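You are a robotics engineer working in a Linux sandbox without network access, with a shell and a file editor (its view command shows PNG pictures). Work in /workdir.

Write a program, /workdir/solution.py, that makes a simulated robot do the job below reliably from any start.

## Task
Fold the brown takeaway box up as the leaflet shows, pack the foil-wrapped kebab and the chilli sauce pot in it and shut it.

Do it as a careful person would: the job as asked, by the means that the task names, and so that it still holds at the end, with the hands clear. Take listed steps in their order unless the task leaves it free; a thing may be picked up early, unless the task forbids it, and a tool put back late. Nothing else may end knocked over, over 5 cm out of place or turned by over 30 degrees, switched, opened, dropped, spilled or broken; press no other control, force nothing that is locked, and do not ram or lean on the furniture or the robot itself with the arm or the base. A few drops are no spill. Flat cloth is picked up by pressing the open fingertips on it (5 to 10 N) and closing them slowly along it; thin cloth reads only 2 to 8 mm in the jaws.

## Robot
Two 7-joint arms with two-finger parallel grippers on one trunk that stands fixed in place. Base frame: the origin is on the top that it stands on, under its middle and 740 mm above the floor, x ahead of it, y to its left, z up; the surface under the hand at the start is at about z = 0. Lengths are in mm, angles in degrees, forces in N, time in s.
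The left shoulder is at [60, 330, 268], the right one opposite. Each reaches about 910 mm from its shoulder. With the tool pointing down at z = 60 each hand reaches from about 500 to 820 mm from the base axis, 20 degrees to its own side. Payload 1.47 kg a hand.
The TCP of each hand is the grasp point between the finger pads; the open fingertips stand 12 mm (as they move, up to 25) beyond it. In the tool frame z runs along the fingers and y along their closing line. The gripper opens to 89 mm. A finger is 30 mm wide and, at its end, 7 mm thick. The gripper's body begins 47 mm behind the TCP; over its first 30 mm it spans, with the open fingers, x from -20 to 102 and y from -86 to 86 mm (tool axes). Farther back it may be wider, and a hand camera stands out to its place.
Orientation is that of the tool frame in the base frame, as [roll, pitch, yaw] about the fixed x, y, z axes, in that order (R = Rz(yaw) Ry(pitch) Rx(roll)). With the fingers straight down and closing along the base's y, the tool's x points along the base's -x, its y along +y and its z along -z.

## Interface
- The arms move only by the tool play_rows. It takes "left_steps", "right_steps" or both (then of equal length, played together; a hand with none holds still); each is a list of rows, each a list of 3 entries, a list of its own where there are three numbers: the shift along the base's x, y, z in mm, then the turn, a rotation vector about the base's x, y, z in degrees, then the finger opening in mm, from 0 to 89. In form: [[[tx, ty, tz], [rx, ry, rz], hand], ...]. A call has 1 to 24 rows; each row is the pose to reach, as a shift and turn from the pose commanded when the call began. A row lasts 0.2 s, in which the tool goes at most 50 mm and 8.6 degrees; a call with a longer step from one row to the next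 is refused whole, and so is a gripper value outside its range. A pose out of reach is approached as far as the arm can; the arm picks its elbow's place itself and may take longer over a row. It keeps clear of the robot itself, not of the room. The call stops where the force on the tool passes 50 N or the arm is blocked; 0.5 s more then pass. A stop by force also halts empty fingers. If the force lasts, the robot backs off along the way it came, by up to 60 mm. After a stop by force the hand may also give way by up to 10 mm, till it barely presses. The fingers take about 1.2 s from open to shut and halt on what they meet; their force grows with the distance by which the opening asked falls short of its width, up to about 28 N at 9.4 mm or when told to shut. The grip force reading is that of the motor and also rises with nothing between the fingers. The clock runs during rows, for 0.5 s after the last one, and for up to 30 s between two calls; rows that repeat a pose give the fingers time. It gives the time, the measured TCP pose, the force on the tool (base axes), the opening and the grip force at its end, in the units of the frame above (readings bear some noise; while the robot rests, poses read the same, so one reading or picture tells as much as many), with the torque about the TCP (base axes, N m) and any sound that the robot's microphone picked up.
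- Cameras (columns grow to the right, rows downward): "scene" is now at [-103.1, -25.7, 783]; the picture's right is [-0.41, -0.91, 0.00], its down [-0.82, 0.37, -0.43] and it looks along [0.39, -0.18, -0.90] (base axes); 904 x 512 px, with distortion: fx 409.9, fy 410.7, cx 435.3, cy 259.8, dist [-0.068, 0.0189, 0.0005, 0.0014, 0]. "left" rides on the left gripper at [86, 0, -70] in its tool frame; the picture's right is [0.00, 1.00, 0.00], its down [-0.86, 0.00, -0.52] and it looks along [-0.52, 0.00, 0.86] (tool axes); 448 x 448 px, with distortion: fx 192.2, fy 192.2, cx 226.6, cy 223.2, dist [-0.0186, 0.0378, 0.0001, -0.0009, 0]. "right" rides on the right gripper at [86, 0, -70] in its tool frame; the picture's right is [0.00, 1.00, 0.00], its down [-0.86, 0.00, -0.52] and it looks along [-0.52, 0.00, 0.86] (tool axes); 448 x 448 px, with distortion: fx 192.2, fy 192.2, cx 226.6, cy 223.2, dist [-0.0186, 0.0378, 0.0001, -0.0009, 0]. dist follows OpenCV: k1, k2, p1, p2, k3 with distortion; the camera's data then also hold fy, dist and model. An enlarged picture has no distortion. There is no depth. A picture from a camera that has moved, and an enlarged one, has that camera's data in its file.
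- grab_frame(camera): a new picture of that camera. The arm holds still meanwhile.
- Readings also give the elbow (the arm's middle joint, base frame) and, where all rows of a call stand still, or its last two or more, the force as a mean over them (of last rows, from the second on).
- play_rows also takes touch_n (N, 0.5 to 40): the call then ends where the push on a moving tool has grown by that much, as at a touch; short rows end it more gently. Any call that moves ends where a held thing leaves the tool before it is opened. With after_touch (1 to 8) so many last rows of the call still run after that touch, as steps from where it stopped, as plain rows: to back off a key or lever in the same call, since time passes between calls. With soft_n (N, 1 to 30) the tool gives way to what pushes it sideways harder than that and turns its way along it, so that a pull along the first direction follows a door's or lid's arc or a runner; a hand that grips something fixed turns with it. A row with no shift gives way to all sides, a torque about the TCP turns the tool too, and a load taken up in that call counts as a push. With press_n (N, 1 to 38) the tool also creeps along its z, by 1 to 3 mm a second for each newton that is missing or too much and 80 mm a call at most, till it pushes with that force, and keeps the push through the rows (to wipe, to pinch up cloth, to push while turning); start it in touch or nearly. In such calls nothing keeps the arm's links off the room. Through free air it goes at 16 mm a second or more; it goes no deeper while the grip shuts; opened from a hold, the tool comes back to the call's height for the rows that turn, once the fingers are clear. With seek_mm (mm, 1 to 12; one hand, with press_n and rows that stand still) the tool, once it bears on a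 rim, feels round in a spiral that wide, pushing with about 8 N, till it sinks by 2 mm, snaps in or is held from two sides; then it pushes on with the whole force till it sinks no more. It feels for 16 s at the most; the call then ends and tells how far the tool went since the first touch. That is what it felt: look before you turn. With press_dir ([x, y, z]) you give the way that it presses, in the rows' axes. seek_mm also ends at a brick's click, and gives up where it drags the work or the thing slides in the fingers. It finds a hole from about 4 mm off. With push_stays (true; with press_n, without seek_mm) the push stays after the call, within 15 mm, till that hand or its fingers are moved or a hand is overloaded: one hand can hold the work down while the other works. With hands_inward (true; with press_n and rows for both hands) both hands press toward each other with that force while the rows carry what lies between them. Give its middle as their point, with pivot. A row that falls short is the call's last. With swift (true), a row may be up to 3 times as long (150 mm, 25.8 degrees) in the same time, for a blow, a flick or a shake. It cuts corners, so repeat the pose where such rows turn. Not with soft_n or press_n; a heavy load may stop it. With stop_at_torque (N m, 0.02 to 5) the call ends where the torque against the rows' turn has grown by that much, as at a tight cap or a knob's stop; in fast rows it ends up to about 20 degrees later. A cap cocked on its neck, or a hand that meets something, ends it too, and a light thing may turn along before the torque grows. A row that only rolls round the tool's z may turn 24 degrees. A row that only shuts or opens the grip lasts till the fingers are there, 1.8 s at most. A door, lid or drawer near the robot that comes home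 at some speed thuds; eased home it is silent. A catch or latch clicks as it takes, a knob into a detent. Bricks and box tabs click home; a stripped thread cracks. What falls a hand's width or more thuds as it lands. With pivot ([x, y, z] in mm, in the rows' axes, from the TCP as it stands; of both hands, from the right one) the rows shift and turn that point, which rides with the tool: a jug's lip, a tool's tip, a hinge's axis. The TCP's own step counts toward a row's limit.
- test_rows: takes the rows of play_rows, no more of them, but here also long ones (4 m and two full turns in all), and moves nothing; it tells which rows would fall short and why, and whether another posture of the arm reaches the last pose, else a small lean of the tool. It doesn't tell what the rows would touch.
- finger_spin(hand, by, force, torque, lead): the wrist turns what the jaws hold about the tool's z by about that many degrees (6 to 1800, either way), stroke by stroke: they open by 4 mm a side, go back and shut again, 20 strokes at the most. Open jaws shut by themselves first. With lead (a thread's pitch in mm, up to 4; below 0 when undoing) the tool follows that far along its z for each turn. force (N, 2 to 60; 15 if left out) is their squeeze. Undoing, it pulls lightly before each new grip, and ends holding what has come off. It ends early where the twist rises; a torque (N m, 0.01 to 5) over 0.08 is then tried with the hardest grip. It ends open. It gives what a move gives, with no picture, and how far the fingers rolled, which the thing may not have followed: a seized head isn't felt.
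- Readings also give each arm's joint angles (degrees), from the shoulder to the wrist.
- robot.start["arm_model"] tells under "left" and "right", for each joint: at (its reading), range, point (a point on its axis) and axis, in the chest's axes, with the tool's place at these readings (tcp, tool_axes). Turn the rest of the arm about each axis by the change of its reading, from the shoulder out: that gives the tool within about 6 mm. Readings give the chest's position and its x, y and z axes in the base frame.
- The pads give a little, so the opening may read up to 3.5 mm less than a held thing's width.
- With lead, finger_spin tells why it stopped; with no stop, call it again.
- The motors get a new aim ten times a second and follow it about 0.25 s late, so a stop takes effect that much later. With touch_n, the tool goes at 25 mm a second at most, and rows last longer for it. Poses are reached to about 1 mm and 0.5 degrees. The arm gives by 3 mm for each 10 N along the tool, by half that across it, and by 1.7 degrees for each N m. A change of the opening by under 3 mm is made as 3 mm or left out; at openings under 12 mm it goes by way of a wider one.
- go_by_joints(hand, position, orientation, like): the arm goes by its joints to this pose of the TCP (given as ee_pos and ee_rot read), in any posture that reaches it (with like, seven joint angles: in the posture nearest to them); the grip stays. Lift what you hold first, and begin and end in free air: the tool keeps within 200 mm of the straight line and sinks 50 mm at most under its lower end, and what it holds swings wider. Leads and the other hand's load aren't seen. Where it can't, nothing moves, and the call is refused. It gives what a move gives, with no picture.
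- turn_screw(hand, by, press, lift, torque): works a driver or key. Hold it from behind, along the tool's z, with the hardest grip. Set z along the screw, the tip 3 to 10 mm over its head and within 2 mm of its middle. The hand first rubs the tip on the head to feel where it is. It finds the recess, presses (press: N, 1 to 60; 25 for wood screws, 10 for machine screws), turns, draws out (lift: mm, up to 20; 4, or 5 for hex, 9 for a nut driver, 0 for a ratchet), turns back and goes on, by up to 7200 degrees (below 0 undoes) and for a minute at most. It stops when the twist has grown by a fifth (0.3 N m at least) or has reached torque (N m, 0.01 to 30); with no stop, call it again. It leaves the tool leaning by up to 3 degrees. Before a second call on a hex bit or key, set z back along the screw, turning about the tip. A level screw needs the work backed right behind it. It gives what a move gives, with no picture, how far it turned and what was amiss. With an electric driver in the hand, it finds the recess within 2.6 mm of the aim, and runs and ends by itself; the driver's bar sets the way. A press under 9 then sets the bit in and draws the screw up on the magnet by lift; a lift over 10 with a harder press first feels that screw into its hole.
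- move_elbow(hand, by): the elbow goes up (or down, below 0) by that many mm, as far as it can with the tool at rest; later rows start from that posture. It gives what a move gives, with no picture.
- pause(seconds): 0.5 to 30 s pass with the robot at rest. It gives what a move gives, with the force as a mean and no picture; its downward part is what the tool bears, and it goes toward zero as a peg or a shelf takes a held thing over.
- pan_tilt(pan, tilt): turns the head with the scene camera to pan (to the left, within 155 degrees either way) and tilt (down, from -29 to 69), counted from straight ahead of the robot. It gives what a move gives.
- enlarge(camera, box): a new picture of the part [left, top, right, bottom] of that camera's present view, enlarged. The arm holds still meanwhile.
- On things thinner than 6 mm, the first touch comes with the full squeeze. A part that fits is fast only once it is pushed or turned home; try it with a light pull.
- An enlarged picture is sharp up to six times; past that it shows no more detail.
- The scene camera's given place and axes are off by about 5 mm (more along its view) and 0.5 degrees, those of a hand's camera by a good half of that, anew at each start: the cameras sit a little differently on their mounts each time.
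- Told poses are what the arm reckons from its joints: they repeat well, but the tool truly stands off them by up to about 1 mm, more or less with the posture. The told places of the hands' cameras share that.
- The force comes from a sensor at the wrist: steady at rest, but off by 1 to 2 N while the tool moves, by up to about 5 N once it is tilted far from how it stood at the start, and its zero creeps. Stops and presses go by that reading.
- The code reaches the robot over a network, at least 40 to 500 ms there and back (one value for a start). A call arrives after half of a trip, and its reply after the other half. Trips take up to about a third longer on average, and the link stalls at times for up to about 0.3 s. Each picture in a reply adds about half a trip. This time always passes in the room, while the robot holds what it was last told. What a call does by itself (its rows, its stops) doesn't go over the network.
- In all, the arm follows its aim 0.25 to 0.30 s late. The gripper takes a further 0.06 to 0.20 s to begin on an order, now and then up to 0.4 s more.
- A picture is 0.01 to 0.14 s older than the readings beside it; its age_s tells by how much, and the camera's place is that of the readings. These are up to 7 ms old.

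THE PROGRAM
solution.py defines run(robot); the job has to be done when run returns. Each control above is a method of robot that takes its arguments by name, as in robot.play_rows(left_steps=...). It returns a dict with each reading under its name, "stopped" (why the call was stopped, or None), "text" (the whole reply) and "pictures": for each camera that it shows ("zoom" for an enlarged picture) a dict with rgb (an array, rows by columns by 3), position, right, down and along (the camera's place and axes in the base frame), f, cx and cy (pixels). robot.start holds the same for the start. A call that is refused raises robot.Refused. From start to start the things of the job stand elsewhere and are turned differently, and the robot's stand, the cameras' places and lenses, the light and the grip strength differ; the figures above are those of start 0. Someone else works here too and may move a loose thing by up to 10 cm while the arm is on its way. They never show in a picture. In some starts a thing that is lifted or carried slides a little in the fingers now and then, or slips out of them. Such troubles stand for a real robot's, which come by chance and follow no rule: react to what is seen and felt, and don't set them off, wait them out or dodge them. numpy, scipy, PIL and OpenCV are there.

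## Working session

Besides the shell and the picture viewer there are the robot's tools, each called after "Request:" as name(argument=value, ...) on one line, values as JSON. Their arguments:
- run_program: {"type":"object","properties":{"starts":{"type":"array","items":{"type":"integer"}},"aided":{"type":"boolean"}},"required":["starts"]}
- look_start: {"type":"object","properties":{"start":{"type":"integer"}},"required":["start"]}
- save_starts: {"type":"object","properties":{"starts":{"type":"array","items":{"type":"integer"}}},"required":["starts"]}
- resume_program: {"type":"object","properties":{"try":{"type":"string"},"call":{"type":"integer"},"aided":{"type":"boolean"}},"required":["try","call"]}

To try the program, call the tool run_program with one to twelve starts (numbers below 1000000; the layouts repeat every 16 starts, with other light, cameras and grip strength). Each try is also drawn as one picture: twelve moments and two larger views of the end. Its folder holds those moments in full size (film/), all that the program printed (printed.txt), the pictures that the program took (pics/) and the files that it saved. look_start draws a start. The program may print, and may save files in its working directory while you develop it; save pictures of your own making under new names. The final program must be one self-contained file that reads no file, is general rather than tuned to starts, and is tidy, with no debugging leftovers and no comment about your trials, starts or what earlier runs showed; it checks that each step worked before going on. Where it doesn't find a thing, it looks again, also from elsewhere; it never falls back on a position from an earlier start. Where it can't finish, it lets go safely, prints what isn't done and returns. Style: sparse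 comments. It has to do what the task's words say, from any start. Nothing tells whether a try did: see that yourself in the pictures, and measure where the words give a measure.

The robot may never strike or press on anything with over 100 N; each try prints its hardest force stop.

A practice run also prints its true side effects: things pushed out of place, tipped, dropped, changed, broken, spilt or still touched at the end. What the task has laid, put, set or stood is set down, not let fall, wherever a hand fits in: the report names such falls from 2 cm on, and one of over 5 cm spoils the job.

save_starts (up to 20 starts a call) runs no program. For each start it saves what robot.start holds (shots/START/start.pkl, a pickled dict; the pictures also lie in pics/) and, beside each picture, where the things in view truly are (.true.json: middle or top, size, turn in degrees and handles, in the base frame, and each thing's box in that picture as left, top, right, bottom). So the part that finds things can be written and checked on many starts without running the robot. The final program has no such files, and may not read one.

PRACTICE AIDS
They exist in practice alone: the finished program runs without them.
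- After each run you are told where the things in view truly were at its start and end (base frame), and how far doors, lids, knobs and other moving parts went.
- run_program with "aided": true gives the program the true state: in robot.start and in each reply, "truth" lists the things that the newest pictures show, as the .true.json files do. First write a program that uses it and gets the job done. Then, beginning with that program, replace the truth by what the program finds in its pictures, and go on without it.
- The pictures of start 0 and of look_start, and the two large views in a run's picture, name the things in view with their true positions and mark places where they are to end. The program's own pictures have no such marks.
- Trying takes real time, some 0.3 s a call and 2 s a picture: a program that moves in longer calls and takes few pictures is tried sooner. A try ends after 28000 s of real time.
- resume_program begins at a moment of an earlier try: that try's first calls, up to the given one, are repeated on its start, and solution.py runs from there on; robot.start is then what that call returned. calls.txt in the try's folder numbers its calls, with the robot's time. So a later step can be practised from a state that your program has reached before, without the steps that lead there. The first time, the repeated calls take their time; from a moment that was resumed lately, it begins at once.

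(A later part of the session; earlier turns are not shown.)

```bash
cd /workdir && cat job.py
```

```text
class Eyes:
    def __init__(self, b):
        self.b, self.casts, self.head, self.bias = b, {}, None, np.zeros(3)
        self.mounts = {camera: np.zeros(6) for camera in ("scene", *SIDE)}

    def view(self, camera, shot):
        links = [ball for hand in SIDE for ball in self.b.arms[hand].links(self.b.last[hand + "_joint angles"])]
        shot = dict(shot, position=np.array(shot["position"]) - self.bias)
        view = View(camera, shot, self.mounts[camera], links, self.casts.get(camera))
        self.casts.setdefault(camera, view.cast)
        return view

    def look(self, camera):
        view = self.view(camera, self.b.call("grab_frame", camera=camera)["pictures"][camera])
        if camera == "scene":
            self.head = view
        return view

    def all_round(self):
        return [self.look(camera) for camera in self.mounts]

    def zoom(self, f, folds):
        """The head camera's enlarged view of the box."""
        uv, size = self.head.project(f.world(np.vstack(list(panels(folds).values())))), np.array(self.head.card.shape[::-1])
        box = np.r_[np.clip(uv.min(0) - 35, 0, size - 60), np.clip(uv.max(0) + 35, 60, size)]
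        return self.view("scene", self.b.call("enlarge", camera="scene", box=box.astype(int).tolist())["pictures"]["zoom"])


def blank_distances():
    mask = np.ones((500, 500), np.uint8)
    for corners in panels({}).values():
        cv2.fillPoly(mask, [np.round(corners[:, :2] / 2 + 250).astype(np.int32)], 0)
    return 2 * cv2.distanceTransform(mask, cv2.DIST_L2, 5)


BLANK = blank_distances()
ROBOT = [(np.array([0, 0, z]), 50) for z in (0, 50, 100)] + [(np.array([30, 0, 165]), 45)] + \
        [(np.array([43 - 0.22 * z, 0, z]), 38) for z in range(200, 760, 40)] + \
        [(np.array([60, y, z]), 63 if z < 200 else 80) for y in (-330, 330) for z in range(0, 300, 45)]


def gaps(frames, points):
    """The distance of these points from the flat blank, for each of its poses."""
    return np.array([sample(BLANK, np.clip(f.local(points)[..., :2] / 2 + 250, 0, 499)) for f in frames])


def glide(*stops):
    """Poses of the box from stop to stop, each (x, y, heading)."""
    frames = []
    for a, b in zip(np.array(stops), np.array(stops[1:])):
        n = int(np.max(np.abs(b - a) / [20, 20, 5])) + 1
        frames += [Frame(*(a + (b - a) * k / n)) for k in range(1, n + 1)]
    return frames


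def hull(arm, pose):
    """The arm's joint angles in this pose, and balls that fill its hand and forearm."""
    tip, R, opening, *twist = pose
    length, half = tip_length(opening), opening / 2
    p = tip - R[:, 2] * length
    q = arm.posture(p, R, *twist)
    _, _, joints, axes = arm.forward(q)
    hand = [((0, s * y, z), r) for s in (-1, 1) for y, z, r in
            ((half + 1, length - 8, 14), (half + 2, length - 30, 15), (32 + 0.77 * half, -45, 22))]
    hand += [((0, 0, -80), 48), ((0, 0, -135), 50), ((45, 0, -65), 28), ((80, 0, -65), 28)]
    wrist = [(joints[6], 55)] + [(joints[5] + axes[5] * out, 45) for out in (-32, 32)]
    return q, [(p + R @ at, r) for at, r in hand] + wrist + [(joints[3] + (joints[5] - joints[3]) * k, 55) for k in (0.5, 0.75, 1)]


def trouble(arm, pose, obstacles):
    """Zero for a pose that the arm takes with ease and clear of everything, else more the worse it is."""
    q, balls = hull(arm, pose)
    tcp, tool, joints, _ = arm.forward(q)
    miss = np.linalg.norm(tcp + tool[:, 2] * tip_length(pose[2]) - pose[0])
    obstacles = obstacles + [(arm.shoulder * [1, -1, 1] - EZ * z, 112) for z in (0, 50)]
    (a, ra), (b, rb) = (map(np.array, zip(*group)) for group in (balls, obstacles))
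    gap = (np.linalg.norm(a[:, None] - b, axis=2) - ra[:, None] - rb).min()
    elbow_out = abs(joints[2][1]) - abs(arm.shoulder[1]) if q[1] < 0 else 0
    over = [3 * (q[3] - 175), 45 - q[3], abs(q[6]) - 160, 18 - q[5], (elbow_out - 55) / 3, 5 * (miss - 1), 2 * (8 - gap), (30 - gap) / 5]
    return np.clip(over, 0, None).sum()


class Load:
    """How a loose thing is gripped: the fingertips' height, their openings and its place across the box."""

    def __init__(self, name, z, wide, narrow, loose, x):
        self.name, self.z, self.wide, self.narrow, self.loose, self.x = name, z, wide, narrow, loose, x
        self.at, self.yaw, self.ruled_out = None, 0, []

    def grips(self):
        """The directions of the camera and the leans towards it that will do."""
        if self.name == "kebab":
            return [(self.yaw + turn, lean) for turn in (0, 180) for lean in (0, 10, -10, 20, -20)]
        return [(yaw, lean) for yaw in range(0, 360, 15) for lean in (10, 15, 20)]

    def lies_well(self, f):
        x, y, _ = f.local(self.at)
        if self.name == "kebab":
            return 7 < x < 32 and abs(y) < 28 and abs(cos(self.yaw - f.heading)) < 0.2
        return x < -18

    def points(self):
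        return np.array([self.at + [cos(self.yaw) * u, sin(self.yaw) * u, 0] for u in range(-52, 53, 26)]
                        if self.name == "kebab" else [self.at])


def leaning(yaw, lean):
    return Frame(0, 0, yaw).tool(0, lean)


def skirt(start, end):
    """The corner by which a level move keeps away from the robot's feet."""
    inner, outer = sorted((start, end), key=lambda p: p[0])
    return np.array([outer[0], inner[1] + 0.3 * (outer[1] - inner[1]), start[2]])


class Job:
    def __init__(self, robot):
        self.b = Hands(robot)
        self.eyes = Eyes(self.b)
        self.box, self.folds = Frame(220, 0, 0), {}
        self.kebab, self.pot = Load("kebab", 12, 70, 37, 48, 17), Load("chilli sauce pot", 15, 64, 43.5, 60, -33)
        self.others, self.holds = {}, {}

    def stages(self):
        return [("finding the things", self.survey),
                ("lifting the front wall", self.raise_front),
                ("turning the blank round", self.turn_blank),
                ("creasing the front wall", self.fold_front),
                ("raising the back wall", self.fold_back),
                ("folding the first ears in", lambda: self.fold_ears(self.far)),
                ("folding the other ears in", lambda: self.fold_ears(self.near)),
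                ("locking the first side wall", lambda: self.lock_side(self.near)),
                ("locking the other side wall", lambda: self.lock_side(self.far)),
                ("packing the kebab", lambda: self.pack(self.kebab)),
                ("packing the chilli sauce", lambda: self.pack(self.pot)),
                ("folding the lid's first wing", lambda: self.fold_wing(self.far)),
                ("folding the lid's other wing", lambda: self.fold_wing(self.near)),
                ("folding the tuck flap", self.fold_tuck),
                ("shutting the lid", self.shut)]

    def let_go(self):
        b, carrier, self.holds = self.b, self.holds.get("load"), {}
        for aside in (0, 40, 90):
            try:
                for hand in SIDE:
                    b.sync(hand)
                if carrier and b.grips(carrier):
                    b.touch(carrier, -EZ * (b.tip(carrier)[2] - 8), 3, 3)
                return withdraw(b, aside)
            except Failed as problem:
                print(f"While letting go: {problem}.")

    def survey(self):
        b, eyes = self.b, self.eyes
        b.call("pan_tilt", pan=0, tilt=64)
        for hand in sorted(SIDE, key=lambda h: -abs(b.pose(h)[0][1])):
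            rest(b, hand)
        head = eyes.look("scene")
        first, _ = fit([head], search(head, {}, self.box, range(-180, 180, 4)), {})
        views = [eyes.zoom(first, {}), *map(eyes.look, SIDE)]
        b.play({hand: [(np.array([310, y * 250, 270]), down(y * 90))] for hand, y in SIDE.items()})
        b.call("pause", seconds=0.5)
        views += map(eyes.look, SIDE)
        b.play({hand: [(np.array([360, y * 345, 300]), down(0))] for hand, y in SIDE.items()})
        last, share = fit([eyes.look("scene")], first, {})
        if share < 0.5 or not last.near(first, 3, 1.5):
            raise Failed("the flat box was not found, or it was moved meanwhile")
        self.box, _ = fit(views, first, {}, calibrate=True)
        self.edge = table_edge(eyes.head)
        if self.edge is None or abs(self.box.heading) > 80:
            raise Failed("the box cannot be worked on where it lies")
        self.plans = [Plan(view, 0, self.edge) for view in [eyes.head] + views]
        self.find([eyes.head] + views, [self.kebab, self.pot])

    def locate(self, *hands):
        """Finds the box anew, with the head's camera and those of these hands. Gives their views."""
        eyes, guess = self.eyes, self.box
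        for attempt in range(3):
            if attempt:
                head = eyes.look("scene")
                guess, _ = fit([head], search(head, self.folds, self.box, self.box.heading + np.arange(-48, 49, 4)), self.folds)
            views = [eyes.zoom(guess, self.folds), *map(eyes.look, hands)]
            box, share = fit(views, guess, self.folds)
            if share > 0.75 - 0.1 * attempt and box.near(guess, 12, 6):
                self.box = box
                return views
        raise Failed("the box was lost from sight")

    def confirm(self, views, problem, *faults):
        """Fails if one of these faulty folds matches the views clearly better, and takes it as the box's state."""
        options = [self.folds] + [{**self.folds, **fault} for fault in faults]
        scores = likeness(views, self.box, options)
        if scores.max() > scores[0] + 150:
            self.folds = options[np.argmax(scores)]
            raise Failed(problem)

    def spot(self, views, loads):
        """Notes where these views show the loose things. Gives the loads that they don't show."""
        pots = {}
        for view in views:
            for colour, at in find_pots(view, self.edge):
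                pots.setdefault(colour, []).append(at)
        pots = {colour: np.median(seen, axis=0) for colour, seen in pots.items()}
        self.others.update({colour: at for colour, at in pots.items()
                            if colour != "red" and np.linalg.norm(at - self.others.get(colour, at)) < 120})
        missing = [load for load in loads if not self.in_box(views[0], load)]
        if self.pot in missing and "red" in pots:
            self.pot.at = pots["red"]
            missing.remove(self.pot)
        if self.kebab in missing:
            score, at, yaw = max((find_kebab(view, self.edge, self.kebab.ruled_out) for view in views), key=lambda found: found[0])
            if score > 0.29:
                self.kebab.at, self.kebab.yaw = at, yaw
                missing.remove(self.kebab)
        return missing

    def in_box(self, view, load):
        """Notes the load's place if this view shows it in the box."""
        found = self.folds.get("back") == 90 and find_in_box(view, self.box, load is self.kebab)
        if found:
            load.at, load.yaw = found
        return bool(found)

    def find(self, views, loads):
        b, eyes = self.b, self.eyes
        loads = self.spot(views, loads)
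        for hand, y in SIDE.items():
            for tip, yaw in (((430, 150, 320), 0), ((380, 330, 290), -50)):
                if loads:
                    b.swing(hand, np.multiply(tip, [1, y, 1]), down(yaw * y))
                    b.call("pause", seconds=0.5)
                    loads = self.spot([eyes.look(hand), eyes.look("scene")], loads)
            rest(b, hand)
        if loads:
            raise Failed(f"the {loads[0].name} was not found")

    def pots(self):
        return np.array([self.pot.at, *self.others.values()])

    def crowding(self, frames):
        """How much the flat blank in these poses comes too near the pots."""
        return np.clip(POT_RADIUS + 16 - gaps(frames, self.pots()), 0, None).max(1).sum()

    def plan(self):
        """Chooses the way of the half turn and the places at which the box is worked on."""
        start, x = (*self.box.origin[:2], self.box.heading), min(295, self.edge - 40)
        ys, options = range(-150, 151, 10), []
        for near, s in SIDE.items():
            goal = min(ys, key=lambda y: 10 * self.crowding([Frame(x, y, 180)]) + abs(y - s * 15))
            for y in ys:
                for early in (0, 30, 60):
                    frames = glide(start, (x - 35, y, start[2] - s * early), (x - 35, y, -s * 135), (x, goal, -s * 180))
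                    cost = 10 * self.crowding(frames) + abs(y - goal) + early / 30 + 100 * (s * start[1] < 0)
                    options.append((cost, near, frames))
        _, self.near, self.turn = min(options, key=lambda option: option[0])
        self.far = OTHER[self.near]
        self.sites = {hand: min((Frame(self.edge - 40, y, 180 - s * 15) for y in range(-150, 151, 5)), key=lambda f:
                                10 * self.crowding(glide((*f.origin[:2], 165), (*f.origin[:2], 195))) + abs(f.origin[1] + s * max(30, 260 - 0.6 * self.edge)))
                      for hand, s in SIDE.items()}
        self.home = Frame(min(300, self.edge - 50), self.turn[-1].origin[1] / 3, 180)

    def swept(self):
        return self.turn + list(self.sites.values())

    def obstacles(self, load):
        balls = ROBOT + [(at + EZ * 12, 25) for at in self.others.values()]
        balls += [(at + EZ * 12, 24) for other in (self.kebab, self.pot) if other is not load for at in other.points()]
        for corners in panels(self.folds).values():
            balls += [(at, 3) for a, b in zip(corners, np.roll(corners, 1, 0))
                      for at in self.box.world(np.linspace(a, b, int(np.linalg.norm(b - a) / 15) + 1)) if at[2] > 20]
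        return balls

    def approach(self, load, onward):
        """Brings a hand over the thing, set for the least troublesome grip. Gives the hand and the poses onward."""
        b, obstacles, options = self.b, self.obstacles(load), []
        for hand, arm in b.arms.items():
            for yaw, lean in load.grips():
                R = leaning(yaw, lean)
                cost = abs(lean) / 5 + abs(wrap(yaw - arm.outward(load.at))) / 60 + 6 * (SIDE[hand] * load.at[1] < 0)
                cost += sum(trouble(arm, (load.at + EZ * z, R, load.wide), obstacles) for z in (load.z, 100))
                options += [(cost, hand, R, way) for way in onward(hand, yaw, lean)]
        options = [(cost + sum(trouble(b.arms[hand], (*pose, load.narrow), obstacles) for pose in way[:-1]), hand, R, way)
                   for cost, hand, R, way in sorted(options, key=lambda option: option[0])[:40]]
        for _, hand, R, way in sorted(options, key=lambda option: option[0])[:14]:
            rest(b, OTHER[hand], 170 * (SIDE[hand] * load.at[1] < 0))
            descent = [(load.at + EZ * z,) for z in (100, load.z, load.z + 40)]
            if b.line_up(hand, (self.aloft(hand, load.at), R, load.wide), *descent, (None, None, load.narrow), *way):
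                b.move(hand, descent[0])
                return hand, way
        raise Failed(f"the {load.name} is out of reach")

    def pick(self, load, onward):
        b, load.ruled_out = self.b, []
        for _ in range(5):
            hand, way = self.approach(load, onward)
            at, yaw = load.at, load.yaw
            b.call("pause", seconds=0.5)
            lost = self.spot([self.eyes.look(hand)], [load])
            turn = wrap(2 * (load.yaw - yaw)) / 2 if load is self.kebab else 0
            if lost:
                load.ruled_out.append(at)
            elif np.linalg.norm(load.at - at) < 20 and abs(turn) < 15:
                if self.close_on(hand, load, rot(EZ, turn) @ b.pose(hand)[1]):
                    return hand, way
                lost = True
            self.retire(hand)
            if lost:
                self.find(self.eyes.all_round(), [load])
        raise Failed(f"the {load.name} could not be picked up")

    def close_on(self, hand, load, R):
        b, at = self.b, load.at + EZ * load.z
        b.move(hand, (load.at + EZ * 60, R), (load.at + EZ * 42,))
        if not b.move(hand, (at,), step=4, touch_n=4):
            b.move(hand, (at, None, load.narrow + 7), (at, None, load.narrow), *[(None,)] * 3, step=5)
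            if b.grips(hand):
                return True
            b.move(hand, (None, None, load.wide), (None,), (None,))
        b.move(hand, (load.at + EZ * 100,))
        return False

    def aloft(self, hand, at):
        """A point near this one, but above the lid, clear of the trunk and well within reach."""
        return np.array([max(at[0], 260), np.clip(at[1], SIDE[hand] * 330 - 560, SIDE[hand] * 330 + 560), 300])

    def retire(self, hand):
        tip = self.b.pose(hand)[0]
        if SIDE[hand] * tip[1] < 200:
            self.b.move(hand, (self.aloft(hand, tip),))
        rest(self.b, hand)
        rest(self.b, OTHER[hand])

    def bring(self, load, onward):
        """Carries a thing and sets it down, or takes it back if something is in its way there."""
        b = self.b
        hand, way = self.pick(load, onward)
        self.holds["load"], (start, R, _) = hand, b.pose(hand)
        way = [(start, R), (start + EZ * 40, R), *way]
        try:
            for _, *path, (end, R) in (way, way[::-1]):
                b.move(hand, *path, step=18, turn=6, loaded=True)
                if not b.grips(hand):
                    raise Slipped
                if not b.move(hand, (end + EZ * 10,), step=4, touch_n=4, loaded=True):
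                    break
            b.touch(hand, -EZ * 12, 2.5, 1)
            b.move(hand, (None, None, load.loose), (None,), (None,))
            load.at, load.yaw = end * [1, 1, 0], split(R)[1]
        except Slipped:
            print(f"The {load.name} slipped from the fingers.")
        del self.holds["load"]
        b.shift(hand, EZ * max(0, 100 - b.pose(hand)[0][2]))
        self.retire(hand)

    def make_room(self):
        """Moves the kebab if it lies where the blank will sweep."""
        kebab = self.kebab
        for _ in range(4):
            views = [self.eyes.look("scene"), *self.locate(*SIDE)]
            self.spot(views, [self.pot])
            self.find(views, [kebab])
            self.plan()
            if gaps(self.swept(), kebab.points()).min() > 28:
                return
            spot, axis = self.parking()

            def onward(hand, yaw, lean):
                start, end = kebab.at + EZ * 52, spot + EZ * 52
                return [[(skirt(start, end), leaning(yaw, lean)), (end, R), (spot + EZ * 24, R), (spot + EZ * kebab.z, R)]
                        for R in (leaning(axis, lean), leaning(axis + 180, lean))]

            self.bring(kebab, onward)
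        raise Failed("the kebab is still in the way")

    def parking(self):
        """The nearest bare place, with the kebab's direction there, that the blank never sweeps and a hand can reach."""
        kebab, points = self.kebab, self.plans[0].points
        table = np.max([plan.pale | plan.card for plan in self.plans], axis=0)
        room = np.minimum(gaps(self.swept(), points).min(0), np.linalg.norm(points[:, :, None] - self.pots(), axis=3).min(2) - 40)
        options = []
        for yaw in range(0, 180, 30):
            fits = (mean_over(table, patch(yaw, -76, 76, -26, 26)) > 0.97) & (mean_over(room < 44, patch(yaw, -52, 52, -2, 2)) < 0.005)
            brink = 1 - mean_over(table, patch(yaw, -88, 88, -45, 45))
            options += [(np.linalg.norm(at - kebab.at) + abs(wrap(2 * (yaw - kebab.yaw))) / 20 + 500 * risk, at, yaw)
                        for at, risk in zip(points[fits], brink[fits]) if at[0] > 200 and at[1] * kebab.at[1] > 0]
        for _, at, yaw in sorted(options, key=lambda option: option[0]):
            arm = self.b.arms["left" if at[1] > 0 else "right"]
            if min(trouble(arm, (at + EZ * kebab.z, leaning(camera, 0), kebab.wide), ROBOT) for camera in (yaw, yaw + 180)) < 5:
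                return at, yaw
        raise Failed("there is no room on the table")

    def pin_base(self):
        """Holds the blank down, clear of the other arm. Gives the places along the box of that hand and the lifting one."""
        b, f, hand, s, options = self.b, self.box, self.far, SIDE[self.near], []
        for x, shift, turn, twist in product((-28, -46), (0, 30, 60, 90), (0, 15), (25, 0, -25)):
            pin = (f.at(x, -s * shift, 0), leaning(f.heading + 180 + s * turn, 3), 85, twist)
            cost = shift / 15 + turn / 4 - twist / 12 + trouble(b.arms[hand], (pin[0] + EZ * 130, *pin[1:]), ROBOT)
            holder = [(at, radius + 15) for at, radius in hull(b.arms[hand], pin)[1][10:]]
            y = s * 25 if shift == 0 else -s * max(25, shift - 25)
            cost += sum(trouble(b.arms[self.near], (f.at(u, y, z), f.tool(0), 0), holder) for u, z in ((135, 0), (115, 45)))
            options.append((cost, pin, y))
        for _, (point, *tool), y in sorted(options, key=lambda option: option[0]):
            if b.line_up(hand, (point + EZ * 160, *tool), (point,)):
                hold(b, hand, point, 18)
                self.holds["base"] = hand
                return point, y
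        raise Failed("the blank is out of reach")

    def raise_front(self):
        if self.folds.get("front", 0) > 45:
            return
        self.make_room()
        b, f, near, s = self.b, self.box, self.near, SIDE[self.near]
        pinned, y = self.pin_base()
        b.swing(near, f.at(147, y, 130), f.tool(0, -1), 0)
        self.locate(near)
        if not self.box.near(f, 8, 3):
            raise Failed("the blank was moved")
        self.folds["front"] = 20
        scoop_front(b, self.box, near, lift_front(b, self.box, near, y))
        self.holds, self.folds["front"] = {"front": near}, 70
        b.leave(self.far, EZ * 15)
        b.move(self.far, (pinned + f.R @ [0, -s * 30, 70],))
        b.swing(self.far, f.at(75, -s * 170, 130), b.pose(self.far)[1])
        rest(b, self.far)

    def carry(self, frames):
        """Slides the box through these poses by its front wall."""
        b, hand = self.b, self.holds["front"]
        tip, R, _ = b.pose(hand)
        local, tool = self.box.local(tip), self.box.R.T @ R
        try:
            b.move(hand, *[(f.at(*local), f.R @ tool) for f in frames], step=15, turn=5, loaded=True)
        finally:
            tip, R, _ = b.pose(hand)
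            self.box = Frame(*(tip - R @ tool.T @ local)[:2], bearing(R @ tool[0]))
        self.locate(OTHER[hand])

    def turn_blank(self):
        b, hand, goal = self.b, self.near, self.turn[-1]
        self.locate(self.far)
        if not self.holds:
            hinge = np.array([HALF_X, SIDE[hand] * 35, 0])
            tip, R, opening = wall_pad(self.box, SIDE[hand], hinge, 80, 22, 20, 55)
            b.swing(hand, tip + EZ * 100, R, opening)
            scoop_front(b, self.box, hand, hinge)
            self.holds["front"] = hand
            self.locate(self.far)
        start = self.box
        self.carry(self.turn[np.argmin([abs(wrap(f.heading - start.heading)) + np.linalg.norm(f.origin - start.origin)
                                        for f in self.turn]):])
        if not self.box.near(goal, 20, 5):
            raise Failed("the blank did not follow the hand")
        if cos(goal.heading - start.heading) < -0.5 and self.box.near(goal, 10, 1):
            # A half turn shows the offset that the cameras share twice over.
            spread = np.eye(2) - (goal.R @ start.R.T)[:2, :2]
            self.eyes.bias[:2] += np.linalg.solve(spread, (self.box.origin - goal.origin)[:2])

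    def pin_flap(self):
        if "flap" not in self.holds:
            self.locate(self.far)
            hold_flap(self.b, self.box, self.far)
            self.holds["flap"] = self.far

    def fold_front(self):
        self.pin_flap()
        crease_front(self.b, self.box, self.near)
        self.holds, self.folds["front"] = {"flap": self.far}, 85

    def fold_back(self):
        self.pin_flap()
        if self.folds.get("back", 0) < 60:
            raise_back(self.b, self.box, self.near)
            self.folds["back"] = 45
            crease_back(self.b, self.box, self.near)
            self.folds["back"] = 82
            rest(self.b, self.near)
        self.confirm(self.locate(self.near), "the back wall did not stay up", {"back": 0}, {"back": 45})

    def place(self, hand, site):
        """Takes the box to a site by its front wall, and keeps hold of it."""
        b, other = self.b, OTHER[hand]
        if not self.holds:
            self.locate(*SIDE)
        if self.holds.get("front") != hand:
            take_front(b, self.box, hand)
            if "front" in self.holds:
                drop_front(b, self.box, other)
            if "flap" in self.holds:
                release(b, other, self.box.at(-10, self.box.side(other) * 215, 110))
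            self.holds, self.folds["front"] = {"front": hand}, 90
        elif self.box.near(site, 6, 2.5):
            return
        rest(b, other)
        for _ in range(3):
            self.carry([site])
            if self.box.near(site, 6, 2.5):
                return
        raise Failed("the box did not follow the hand")

    def fold_ears(self, hand):
        self.place(OTHER[hand], self.sites[hand])
        ears = [(name, self.box.side(hand)) for name in ("front ear", "back ear")]
        bend_ears(self.b, self.box, hand)
        self.folds.update(dict.fromkeys(ears, 90))
        rest(self.b, hand)
        self.confirm(self.locate(hand), "an ear did not stay folded", *[{ear: angle} for ear in ears for angle in (-12, 40)])

    def lock_side(self, hand):
        b, t = self.b, self.box.side(hand)
        side, inner = ("side", t), ("inner", t)
        locked, sprung = {side: 90, inner: 90, "back": 90}, {side: 41, inner: 50}
        self.place(OTHER[hand], self.sites[hand])
        right_back(b, self.box, hand)
        self.folds[side], b.clicks = 20, 0
        (regain_side if self.folds.get(inner) else raise_side)(b, self.box, hand)
        self.folds.update(sprung)
        if not roll_side(b, self.box, hand):
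            raise Failed("the inner wall did not roll over")
        for x in (10, 35, -10):
            press_side(b, self.box, hand, x, 10)
            if b.clicks > 1:
                break
        b.move(hand, (self.box.at(20, t * 200, 150),))
        rest(b, hand)
        views = self.locate(hand)
        self.folds.update(locked)
        self.confirm(views, "the side wall sprang back", sprung)

    def settle(self):
        """Leaves the box where it is packed and shut, with both hands free. Gives views of it."""
        if not self.holds:
            views = self.locate(*SIDE)
            if self.box.near(self.home, 25, 8):
                return views
        hand = self.holds.get("front", self.near)
        self.place(hand, self.home)
        drop_front(self.b, self.box, hand)
        self.holds = {}
        rest(self.b, hand)
        return self.locate(*SIDE)

    def pack(self, load):
        def onward(hand, yaw, lean):
            f, low = self.box, load.z + 40
            t, (x, y, _) = f.side(hand), f.local(load.at)
            last = 0 if load is self.pot else -t * 90
            R, middle = (leaning(f.heading + camera, lean) for camera in (last, last * 2 / 3 - t * 30))
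            if abs(x) < HALF_X and abs(y) < HALF_Y:
                way = [(f.at(x, y, 97), leaning(yaw, lean))]
            elif t * y > 150:
                gate, turned = f.at(-10, t * 265, low), leaning(f.heading - t * 80, lean)
                way = [(skirt(load.at + EZ * low, gate), leaning(yaw, lean)), (gate, turned),
                       (f.at(0, t * 225, 100), turned), (f.at(30, t * 130, 100), middle)]
            else:
                way = [(f.at(130, np.sign(y) * 140, z), R) for z in (low, 100)]
            return [way + [(f.at(load.x, 0, 97), R), (f.at(load.x, 0, load.z + CARD), R)]]

        for _ in range(5):
            if self.in_box(self.settle()[0], load) and load.lies_well(self.box):
                return
            self.bring(load, onward)
        raise Failed(f"the {load.name} does not lie in the box as it should")

    def fold_wing(self, hand):
        b, wing = self.b, ("wing", self.box.side(hand))
        if not self.holds:
            self.settle()
        take_tuck(b, self.box, OTHER[hand])
        if self.holds:
            drop_tuck(b, self.box, hand)
        self.holds = {"tuck": OTHER[hand]}
        bend_wing(b, self.box, hand)
        self.folds[wing] = 93
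        rest(b, hand)
        self.confirm(self.locate(hand), "the wing did not stay folded", {wing: 0}, {wing: 50})

    def pin_rim(self):
        if "tuck" in self.holds:
            hand = self.holds.pop("tuck")
            drop_tuck(self.b, self.box, hand)
            rest(self.b, hand)
        if "rim" not in self.holds:
            self.settle()
            pin_box(self.b, self.box, self.near)
            self.holds["rim"] = self.near
            self.locate(self.far)

    def fold_tuck(self):
        b, hand = self.b, self.far
        self.pin_rim()
        if not self.folds.get("tuck"):
            take_tuck(b, self.box, hand, -90)
            crease_tuck(b, self.box, hand)
            self.folds.update(lid=-8, tuck=52)
            drop_tuck(b, self.box, hand)
            rest(b, hand)
        self.confirm(self.locate(hand), "the tuck flap did not stay folded", {"tuck": 0})

    def shut(self):
        b, near = self.b, self.near
        self.pin_rim()
        self.folds.update(lid=50, tuck=43)
        height = shut_lid(b, self.box, self.far)
        rest(b, self.far)
        release(b, self.holds.pop("rim"), self.box.at(5, self.box.side(near) * 170, 130))
        views = self.locate(*SIDE)
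        self.folds.update(lid=90, tuck=90)
        self.confirm(views, "the lid sprang open", {"lid": 50, "tuck": 43}, {"lid": 70, "tuck": 60})
        if not 53 < height < 63:
            raise Failed("the lid did not go right down")
```

```bash
cd /workdir && cat vision.py
```

```text
EAR = [(3, 0), (57, 0), (57, 33), (42.5, 58.5), (7, 58.5), (3, 55)]
WING = [(2, 0), (6, 12), (16, 26), (31, 39), (52, 50), (75, 51.5), (101, 51.5), (119, 0)]
TUCK_FLAP = [(0, -89), (38, -88), (50, -81), (55, -70), (55, 70), (50, 81), (38, 88), (0, 89)]
INNER_WALL = [(0, -61), (58.5, -58), (58.5, 58), (0, 61)]


def panels(folds):
    """The corners of each panel in the box's frame, given the angles of its creases."""
    def across(side, angle):
        return np.array([side * cos(angle), 0, sin(angle)])

    def along(t, angle):
        return np.array([0, t * cos(angle), sin(angle)])

    def sheet(origin, u, v, outline):
        return origin + np.array(outline, float) @ np.array([u, v])

    def strip(length, half):
        return [(0, -half), (length, -half), (length, half), (0, half)]

    def flap(origin, side, angle, t, fold, outline):
        return sheet(origin, across(side, angle), t * EY * cos(fold) + across(side, angle + 90) * sin(fold), outline)

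    front, back = folds.get("front", 0), folds.get("back", 0)
    lid = back + folds.get("lid", 0)
    front_foot, back_foot = np.array([HALF_X, 0, 1]), np.array([-HALF_X, 0, 1])
    hinge = back_foot + WALL * across(-1, back)
    parts = {"base": sheet(back_foot, EX, EY, strip(2 * HALF_X, HALF_Y)),
             "front": sheet(front_foot, across(1, front), EY, strip(WALL - 0.5, 98.5)),
             "back": sheet(back_foot, across(-1, back), EY, strip(WALL, 98.5)),
             "lid": sheet(hinge, across(-1, lid), EY, strip(LID, 93)),
             "tuck": sheet(hinge + LID * across(-1, lid), across(-1, lid + folds.get("tuck", 0)), EY, TUCK_FLAP)}
    for t in (-1, 1):
        parts["front ear", t] = flap(front_foot + t * 98.5 * EY, 1, front, t, folds.get(("front ear", t), 0), EAR)
        parts["back ear", t] = flap(back_foot + t * 98.5 * EY, -1, back, t, folds.get(("back ear", t), 0), EAR)
        parts["wing", t] = flap(hinge + t * 93 * EY, -1, lid, t, folds.get(("wing", t), 0), WING)
        side, foot = folds.get(("side", t), 0), np.array([0, t * HALF_Y, 1])
        parts["side", t] = sheet(foot, along(t, side), EX, strip(WALL + 0.5, 64))
        top, rolled = foot + (WALL + 0.5) * along(t, side), folds.get(("inner", t), 0)
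        parts["top", t] = sheet(top, along(t, side + rolled), EX, strip(4.5, 61))
        parts["inner", t] = sheet(top + 4.5 * along(t, side + rolled), along(t, side + 2 * rolled), EX, INNER_WALL)
    return parts


def settled(folds):
    """The panels whose places the folds tell exactly: those that lie flat or are locked."""
    names = ["base"] + [(name, t) for name in ("side", "top", "inner") for t in (-1, 1) if folds.get(("side", t), 0) % 90 == 0]
    if not folds.get("back"):
        names += ["back", "lid", "tuck"] + [(name, t) for name in ("back ear", "wing") for t in (-1, 1)]
    if not folds.get("front"):
        names += ["front", ("front ear", -1), ("front ear", 1)]
    elif 90 in (folds.get(("side", -1)), folds.get(("side", 1))):
        names += ["front", "back"]
    return names


def sample(image, uv):
    uv = np.asarray(uv, np.float32)
    if not uv.size:
        return np.zeros(uv.shape[:-1] + image.shape[2:], image.dtype)
    rows = uv.reshape(-1, uv.shape[-2], 2) if uv.ndim > 2 else uv[None]
    values = cv2.remap(image, rows[..., 0], rows[..., 1], cv2.INTER_LINEAR, borderValue=0)
    return values.reshape(uv.shape[:-1] + image.shape[2:])


def blur(image, sigma):
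    return cv2.GaussianBlur(image, (0, 0), sigma)


def disc(radius):
    return cv2.getStructuringElement(cv2.MORPH_ELLIPSE, (2 * int(radius) + 1,) * 2)


def grid(x0, x1, y0, y1, step, z=0.0):
    x, y = np.meshgrid(np.arange(x0, x1, step), np.arange(y0, y1, step), indexing="ij")
    return np.dstack([x, y, np.full(x.shape, z)]).astype(float)


class View:
    """A picture, white-balanced on the table, and the camera that took it."""

    def __init__(self, camera, shot, mount, links, cast=None):
        self.camera, self.shot, self.mount, self.links = camera, shot, mount, links
        rgb = shot["rgb"].astype(np.float32) + 1
        if cast is None:
            seen = sample(blur(rgb, 1), self.project(grid(120, 320, -430, 430, 8))).reshape(-1, 3)
            seen = seen[(seen[:, 1] > 40) & (np.abs(seen[:, 0] - seen[:, 2]) < 0.28 * seen[:, 1])]
            white = np.median(seen[seen[:, 1] >= np.percentile(seen[:, 1], 40)], axis=0)
        else:
            seen = blur(rgb, 1)[::3, ::3].reshape(-1, 3) / cast
            off = np.ptp(seen, axis=1) / seen[:, 1] + (seen[:, 1] < 70)
            white = cast * np.percentile(seen[off <= max(0.06, np.percentile(off, 3)), 1], 65)
        self.cast, self.rgb = white / white[1], np.float32(rgb / white)
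        self.tint = self.rgb @ np.float32([1, -1.3, 0.3])
        self.card = np.clip(blur(self.tint, 1.2) / blur(self.rgb[..., 1], 1.2) / 0.105, 0, 1.3)
        clear = (blur(self.rgb.max(-1), 1.5) > 0.27).astype(np.uint8)
        if camera != "scene":
            clear[int(shot["cy"] + 0.7 * shot["f"]):] = 0
        self.clear = cv2.erode(clear, disc(4), borderValue=0)

    def place(self, mount=None):
        mount = self.mount if mount is None else mount
        axes = np.array([self.shot["right"], self.shot["down"], self.shot["along"]], float)
        return self.shot["position"] + mount[:3] @ axes, Rotation.from_rotvec(np.radians(mount[3:])).as_matrix().T @ axes

    def project(self, points, mount=None):
        position, axes = self.place(mount)
        x, y, z = np.moveaxis((np.asarray(points, float) - position) @ axes.T, -1, 0)
        x, y = np.clip(x / np.maximum(z, 1), -3, 3), np.clip(y / np.maximum(z, 1), -3, 3)
        k1, k2, p1, p2, k3 = self.shot.get("dist", np.zeros(5))
        r2 = x * x + y * y
        scale = 1 + r2 * (k1 + r2 * (k2 + r2 * k3))
        x, y = x * scale + 2 * p1 * x * y + p2 * (r2 + 2 * x * x), y * scale + p1 * (r2 + 2 * y * y) + 2 * p2 * x * y
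        return np.stack([self.shot["cx"] + self.shot["f"] * x, self.shot["cy"] + self.shot.get("fy", self.shot["f"]) * y], -1)

    def ground(self, uv, z=0.0):
        """The points at height z that these pixels show."""
        shot, (position, axes) = self.shot, self.place()
        K = np.array([[shot["f"], 0, shot["cx"]], [0, shot.get("fy", shot["f"]), shot["cy"]], [0, 0, 1]])
        xy = cv2.undistortPoints(np.reshape(uv, (-1, 1, 2)).astype(float), K, np.array(shot.get("dist", np.zeros(5)), float))
        rays = xy[:, 0] @ axes[:2] + axes[2]
        return position + rays * (z - position[2]) / rays[:, 2:]

    def pixels_per_mm(self, point):
        position, axes = self.place()
        return self.shot["f"] / max(100, (point - position) @ axes[2])

    def shows(self, points):
        """Which points are in the picture, not seen too flatly and not behind the robot."""
        position, uv = self.place()[0], self.project(points)
        rays = points - position
        seen = (sample(self.clear, uv) > 0) & (np.hypot(rays[..., 0], rays[..., 1]) < -1.5 * rays[..., 2])
        rays /= np.linalg.norm(rays, axis=-1, keepdims=True)
        for centre, radius in self.links:
            to = centre - position
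            if np.linalg.norm(to) > 150:
                seen &= rays @ to < np.sqrt(to @ to - radius ** 2)
        return seen

    def silhouette(self, f, polygons):
        mask = np.zeros(self.card.shape, np.uint8)
        for corners in polygons:
            cv2.fillPoly(mask, [np.round(self.project(f.world(corners)) * 16).astype(np.int32)], 1, shift=4)
        return mask

    def outline(self, f, folds):
        """Points of the settled panels on the box's silhouette, and the outward normals there in the picture."""
        parts, sure, points, tangents = panels(folds), settled(folds), [], []
        for name in sure:
            for a, b in zip(parts[name], np.roll(parts[name], -1, 0)):
                length = np.linalg.norm(b - a)
                steps = np.arange(4, length - 3, 4)
                points += [a + (b - a) * s / length for s in steps]
                tangents += [(b - a) / length] * len(steps)
        points = np.array(points)
        uv, scale = self.project(f.world(points)), self.pixels_per_mm(f.origin)
        normals = (self.project(f.world(points + tangents)) - uv) @ [[0, 1], [-1, 0]]
        normals /= np.linalg.norm(normals, axis=1, keepdims=True) + 1e-9
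        loose = self.silhouette(f, [corners for name, corners in parts.items() if name not in sure])
        mask = self.silhouette(f, parts.values()) | cv2.dilate(loose, disc(4 * scale))
        covered = [sum(sample(mask, uv + way * d * normals) for d in (2, 3 + 2 * scale, 3 + 5 * scale)) for way in (1, -1)]
        normals[covered[0] > covered[1]] *= -1
        keep = (np.minimum(*covered) == 0) & (np.maximum(*covered) == 3)
        return points[keep], normals[keep]

    def edges(self, f, folds, reach):
        """Where the card's edge is seen, within so many mm of the outline."""
        points, normals = self.outline(f, folds)
        uv = self.project(f.world(points))
        span = int(reach * self.pixels_per_mm(f.origin)) + 5
        offsets = np.arange(-span, span + 1)
        lines = uv[:, None] + offsets[:, None] * normals[:, None]
        card = sample(self.card, lines)
        drop = np.minimum(card[:, :-8], card[:, 2:-6]).clip(0, 1) - np.maximum(card[:, 8:], card[:, 6:-2])
        best = np.argmax(drop - 0.1 * np.abs(offsets[4:-4]) / span, axis=1)
        lines = uv[:, None] + (offsets[4 + best, None] + np.arange(-5, 6))[..., None] * normals[:, None]
        beside = normals[:, None] @ [[0, 1], [-1, 0]]
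        tint = np.mean([sample(self.tint, lines + k * beside) for k in range(-2, 3)], axis=0)
        inside, outside = tint[:, :3].mean(1, keepdims=True), tint[:, -3:].mean(1, keepdims=True)
        shift = ((tint[:, 2:-2] - outside) / np.maximum(inside - outside, 1e-3)).sum(1) - 3.5
        found = lines[:, 5] + shift[:, None] * normals
        keep = (drop.max(1) > 0.4) & (np.abs(shift) < 3) & (found > 6).all(1) & (found < np.array(self.card.shape[::-1]) - 7).all(1)
        return points[keep], normals[keep], found[keep]


def search(view, folds, guess, headings):
    """The rough pose at which the box's outline best parts card from the rest."""
    step, half = 4, 340
    seen = sample((view.card > 0.6).astype(np.float32), view.project(grid(-300, 800, -800, 800, step)))
    best, pose = -np.inf, guess
    for heading in headings:
        f = Frame(*guess.origin[:2], heading)
        points, normals = view.outline(f, folds)
        uv, template = view.project(f.world(points)), np.zeros((2 * half // step + 1,) * 2, np.float32)
        for depth in (-10, -5, 5, 10):
            spots = view.ground(uv + depth * view.pixels_per_mm(f.origin) * normals) - f.origin
            cells = np.clip(np.round((spots[:, :2] + half) / step).astype(int), 0, len(template) - 1)
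            np.add.at(template, tuple(cells.T), -np.sign(depth))
        score = cv2.matchTemplate(seen, blur(template, 0.7), cv2.TM_CCORR)
        i, j = np.unravel_index(np.argmax(score), score.shape)
        if score[i, j] > best:
            best, pose = score[i, j], Frame(i * step - 300 + half, j * step - 800 + half, heading)
    return pose


def fit(views, f, folds, calibrate=False, freedom=30):
    """The box's pose from its edges in these views, and the share of its visible outline that agrees with it.
    To calibrate is to correct the mounts of their cameras as well."""
    cameras = {view.camera: view.mount for view in views} if calibrate else {}
    spread = np.r_[[0.7] * len(views), np.ravel([[5, 5, 7, 0.5, 0.5, 0.5] if c == "scene" else [3, 3, 4, 0.3, 0.3, 0.3] for c in cameras])]
    start = np.r_[f.origin[:2], f.heading]
    x = np.r_[start, np.zeros(len(views)), np.ravel(list(cameras.values()))]

    def mounts(x):
        return dict(zip(cameras, x[3 + len(views):].reshape(-1, 6)))

    def misfit(x):
        return np.concatenate([((view.project(Frame(*x[:3]).world(points), mounts(x).get(view.camera)) - found) * normals).sum(1) + swell
                               for view, (points, normals, found), swell in zip(views, edges, x[3:])])

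    for reach, slack in ((16, 4), (8, 1.5), (4, 1), (3, 1)):
        edges = [view.edges(Frame(*x[:3]), folds, reach) for view in views]
        if sum(len(points) for points, *_ in edges) < 15:
            return f, 0

        def cost(x):
            miss = misfit(x) / slack
            return np.r_[np.sign(miss) * np.sqrt(np.log1p(miss ** 2)), (x[:3] - start) / [freedom, freedom, 30], x[3:] / spread]

        x = least_squares(cost, x, method="lm").x
        for camera, mount in mounts(x).items():
            cameras[camera][:] = mount
    f = Frame(*x[:3])
    visible = sum(view.shows(f.world(view.outline(f, folds)[0])).sum() for view in views)
    shown = np.concatenate([view.shows(f.world(points)) for view, (points, *_) in zip(views, edges)])
    return f, (shown & (np.abs(misfit(x)) < 1.5)).sum() / max(30, visible)


def likeness(views, f, options):
    """How well each set of folds explains where the views show card, in square mm."""
    scores = np.zeros(len(options))
    for view in views:
        uv = np.stack(np.indices(view.card.shape)[::-1], -1)[::3, ::3]
        seen = view.shows(view.ground(uv).reshape(*uv.shape[:2], 3))
        weight = seen * (2 * view.card[::3, ::3].clip(0, 1) - 1) * (3 / view.pixels_per_mm(f.origin)) ** 2
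        scores += [(weight * view.silhouette(f, panels(folds).values())[::3, ::3]).sum() for folds in options]
    return scores


class Plan:
    """The table as one view shows it, seen from above at a given height."""
    STEP = 2.5

    def __init__(self, view, z, edge):
        self.points = grid(-40, edge - 4, -740, 740, self.STEP, z)
        uv, self.seen = view.project(self.points), view.shows(self.points)
        red, green, blue = np.moveaxis(blur(np.log(sample(view.rgb, uv) + 0.02), 0.7), -1, 0)
        self.light, self.cool = green, blue - red
        self.red = self.seen & (red - green > 0.45) & (green - blue < 0.3)
        self.green = self.seen & (green - red > 0.12) & (green - blue > 0.25)
        self.card = self.seen & (sample(view.card, uv) > 0.6) & (red - green < 0.4)
        self.pale = self.seen & (np.abs(red - green) < 0.09) & (np.abs(green - blue) < 0.13) & (green > -0.75)

    def peak(self, score):
        cell = np.unravel_index(np.argmax(score), score.shape)
        return score[cell], self.points[cell] * [1, 1, 0]


def table_edge(view):
    points = grid(220, 620, -400, 400, 2)
    uv = view.project(points)
    rgb = sample(view.rgb, uv)
    solid = (sample(view.card, uv) > 0.6) | ((rgb.min(-1) > 0.6) & (np.ptp(rgb, axis=-1) < 0.1))
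    share = blur(solid.astype(np.float32), 1).mean(1)
    drop = share[:-6] - share[6:]
    return points[np.argmax(drop) + 3, 0, 0] if drop.max() > 0.3 else None


def patch(yaw, u0, u1, v0, v1):
    i, j = np.mgrid[-36:37, -36:37] * Plan.STEP
    u, v = i * cos(yaw) + j * sin(yaw), j * cos(yaw) - i * sin(yaw)
    return np.clip(0.5 + np.minimum(np.minimum(u - u0, u1 - u), np.minimum(v - v0, v1 - v)) / Plan.STEP, 0, 1)


def mean_over(image, shape):
    return cv2.filter2D(image.astype(np.float32), -1, np.float32(shape / shape.sum()), borderType=cv2.BORDER_CONSTANT)


def find_kebab(view, edge, ruled_out=()):
    """The best match for a foil roll, by its outline and its lighter, bluer top: (score, middle, direction)."""
    plan = Plan(view, 21, edge)
    pale = cv2.erode(plan.pale.astype(np.uint8), disc(1)).astype(np.float32)
    sheen = plan.light + 5 * plan.cool
    slope = np.array(np.gradient(sheen)) * cv2.erode(pale, disc(1))
    sheen = pale * np.clip(sheen - blur(sheen * pale, 16) / (blur(pale, 16) + 1e-3), -0.3, 0.3)
    foreign = plan.seen & ~plan.pale & ~plan.card
    possible = np.all([np.linalg.norm((plan.points - at)[..., :2], axis=2) > 15 for at in ruled_out], axis=0)

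    def match(yaw):
        def both(image, *box):
            return np.array([mean_over(image, patch(yaw + way, *box)) for way in (0, 180)])

        along, across = (np.minimum(np.abs(slope[0] * cos(a) + slope[1] * sin(a)), 0.12) for a in (yaw, yaw + 90))
        top = mean_over(sheen, patch(yaw, -64, 64, -14, 14))
        top -= 0.7 * both(sheen, -60, 60, 17, 29).max(0) + 0.3 * both(sheen, 68, 80, -14, 14).mean(0)
        sides = (both(across, -55, 55, 12, 21) - both(across, -55, 55, 26, 38)).min(0)
        ends = (both(along, 62, 72, -12, 12) - both(along, 75, 87, -12, 12)).mean(0)
        on_table = possible & (mean_over(foreign, patch(yaw, -85, 85, -45, 45)) < 0.2)
        return *plan.peak(on_table * (top + 2 * sides + 2 * ends)), yaw

    yaw = max(map(match, range(0, 180, 10)), key=lambda found: found[0])[2]
    return max(map(match, range(yaw - 8, yaw + 9, 2)), key=lambda found: found[0])


def find_in_box(view, f, foil):
    """The middle and direction of the foil, or else of the red pot, if it shows within the box's rim."""
    points = f.world(grid(-62 + 6 * foil, 57, -92, 93, 2, 24))
    uv = view.project(points)
    red, green, _ = np.moveaxis(sample(view.rgb, uv), -1, 0)
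    mask = np.uint8((sample(view.card, uv) < 0.6) & view.shows(points) if foil else red > 1.8 * green + 0.03)
    mask = cv2.morphologyEx(mask if foil else cv2.morphologyEx(mask, cv2.MORPH_CLOSE, disc(3)), cv2.MORPH_OPEN, disc(3))
    points = points[mask > 0] * [1, 1, 0]
    if (450 < len(points) < 1700) if foil else (200 < len(points) < 800):
        return points.mean(0), bearing(np.linalg.eigh(np.cov(points[:, :2].T))[1][:, 1])


def find_pots(view, edge):
    """The sauce pots in view: (colour, middle)."""
    plan, pots = Plan(view, POT_HEIGHT - 1, edge), []
    for colour, mask in (("red", plan.red), ("green", plan.green)):
        count, labels = cv2.connectedComponents(cv2.morphologyEx(mask.astype(np.uint8), cv2.MORPH_CLOSE, disc(3)))
        for blob in (labels == i for i in range(1, count)):
            rim = (cv2.dilate(blob.astype(np.uint8), disc(5)) > 0) & ~blob
            if 1100 < blob.sum() * Plan.STEP ** 2 < 3600 and plan.seen[rim].mean() > 0.85 and (plan.pale | plan.card)[rim].mean() > 0.4:
                points = plan.points[blob] * [1, 1, 0]
                away = Frame(0, 0, bearing(points.mean(0) - view.place()[0]))
                low, high = np.percentile(away.local(points), (1, 99), axis=0)
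                pots.append((colour, away.at(high[0] - POT_RADIUS + 4, (low[1] + high[1]) / 2, 0)))
    cells = np.stack(np.indices(plan.seen.shape)[::-1], -1)
    ways = np.array([(cos(a), sin(a)) for a in range(0, 360, 15)]) / Plan.STEP
    steps = [sample(plan.light * plan.pale - ~plan.pale, cells + 19 * way) - sample(plan.light * plan.seen, cells + 27 * way) for way in ways]
    score, middle = plan.peak(np.sort(steps, axis=0)[1:5].mean(0))
    return pots + [("white", middle)] * int(score > 0.08)
```

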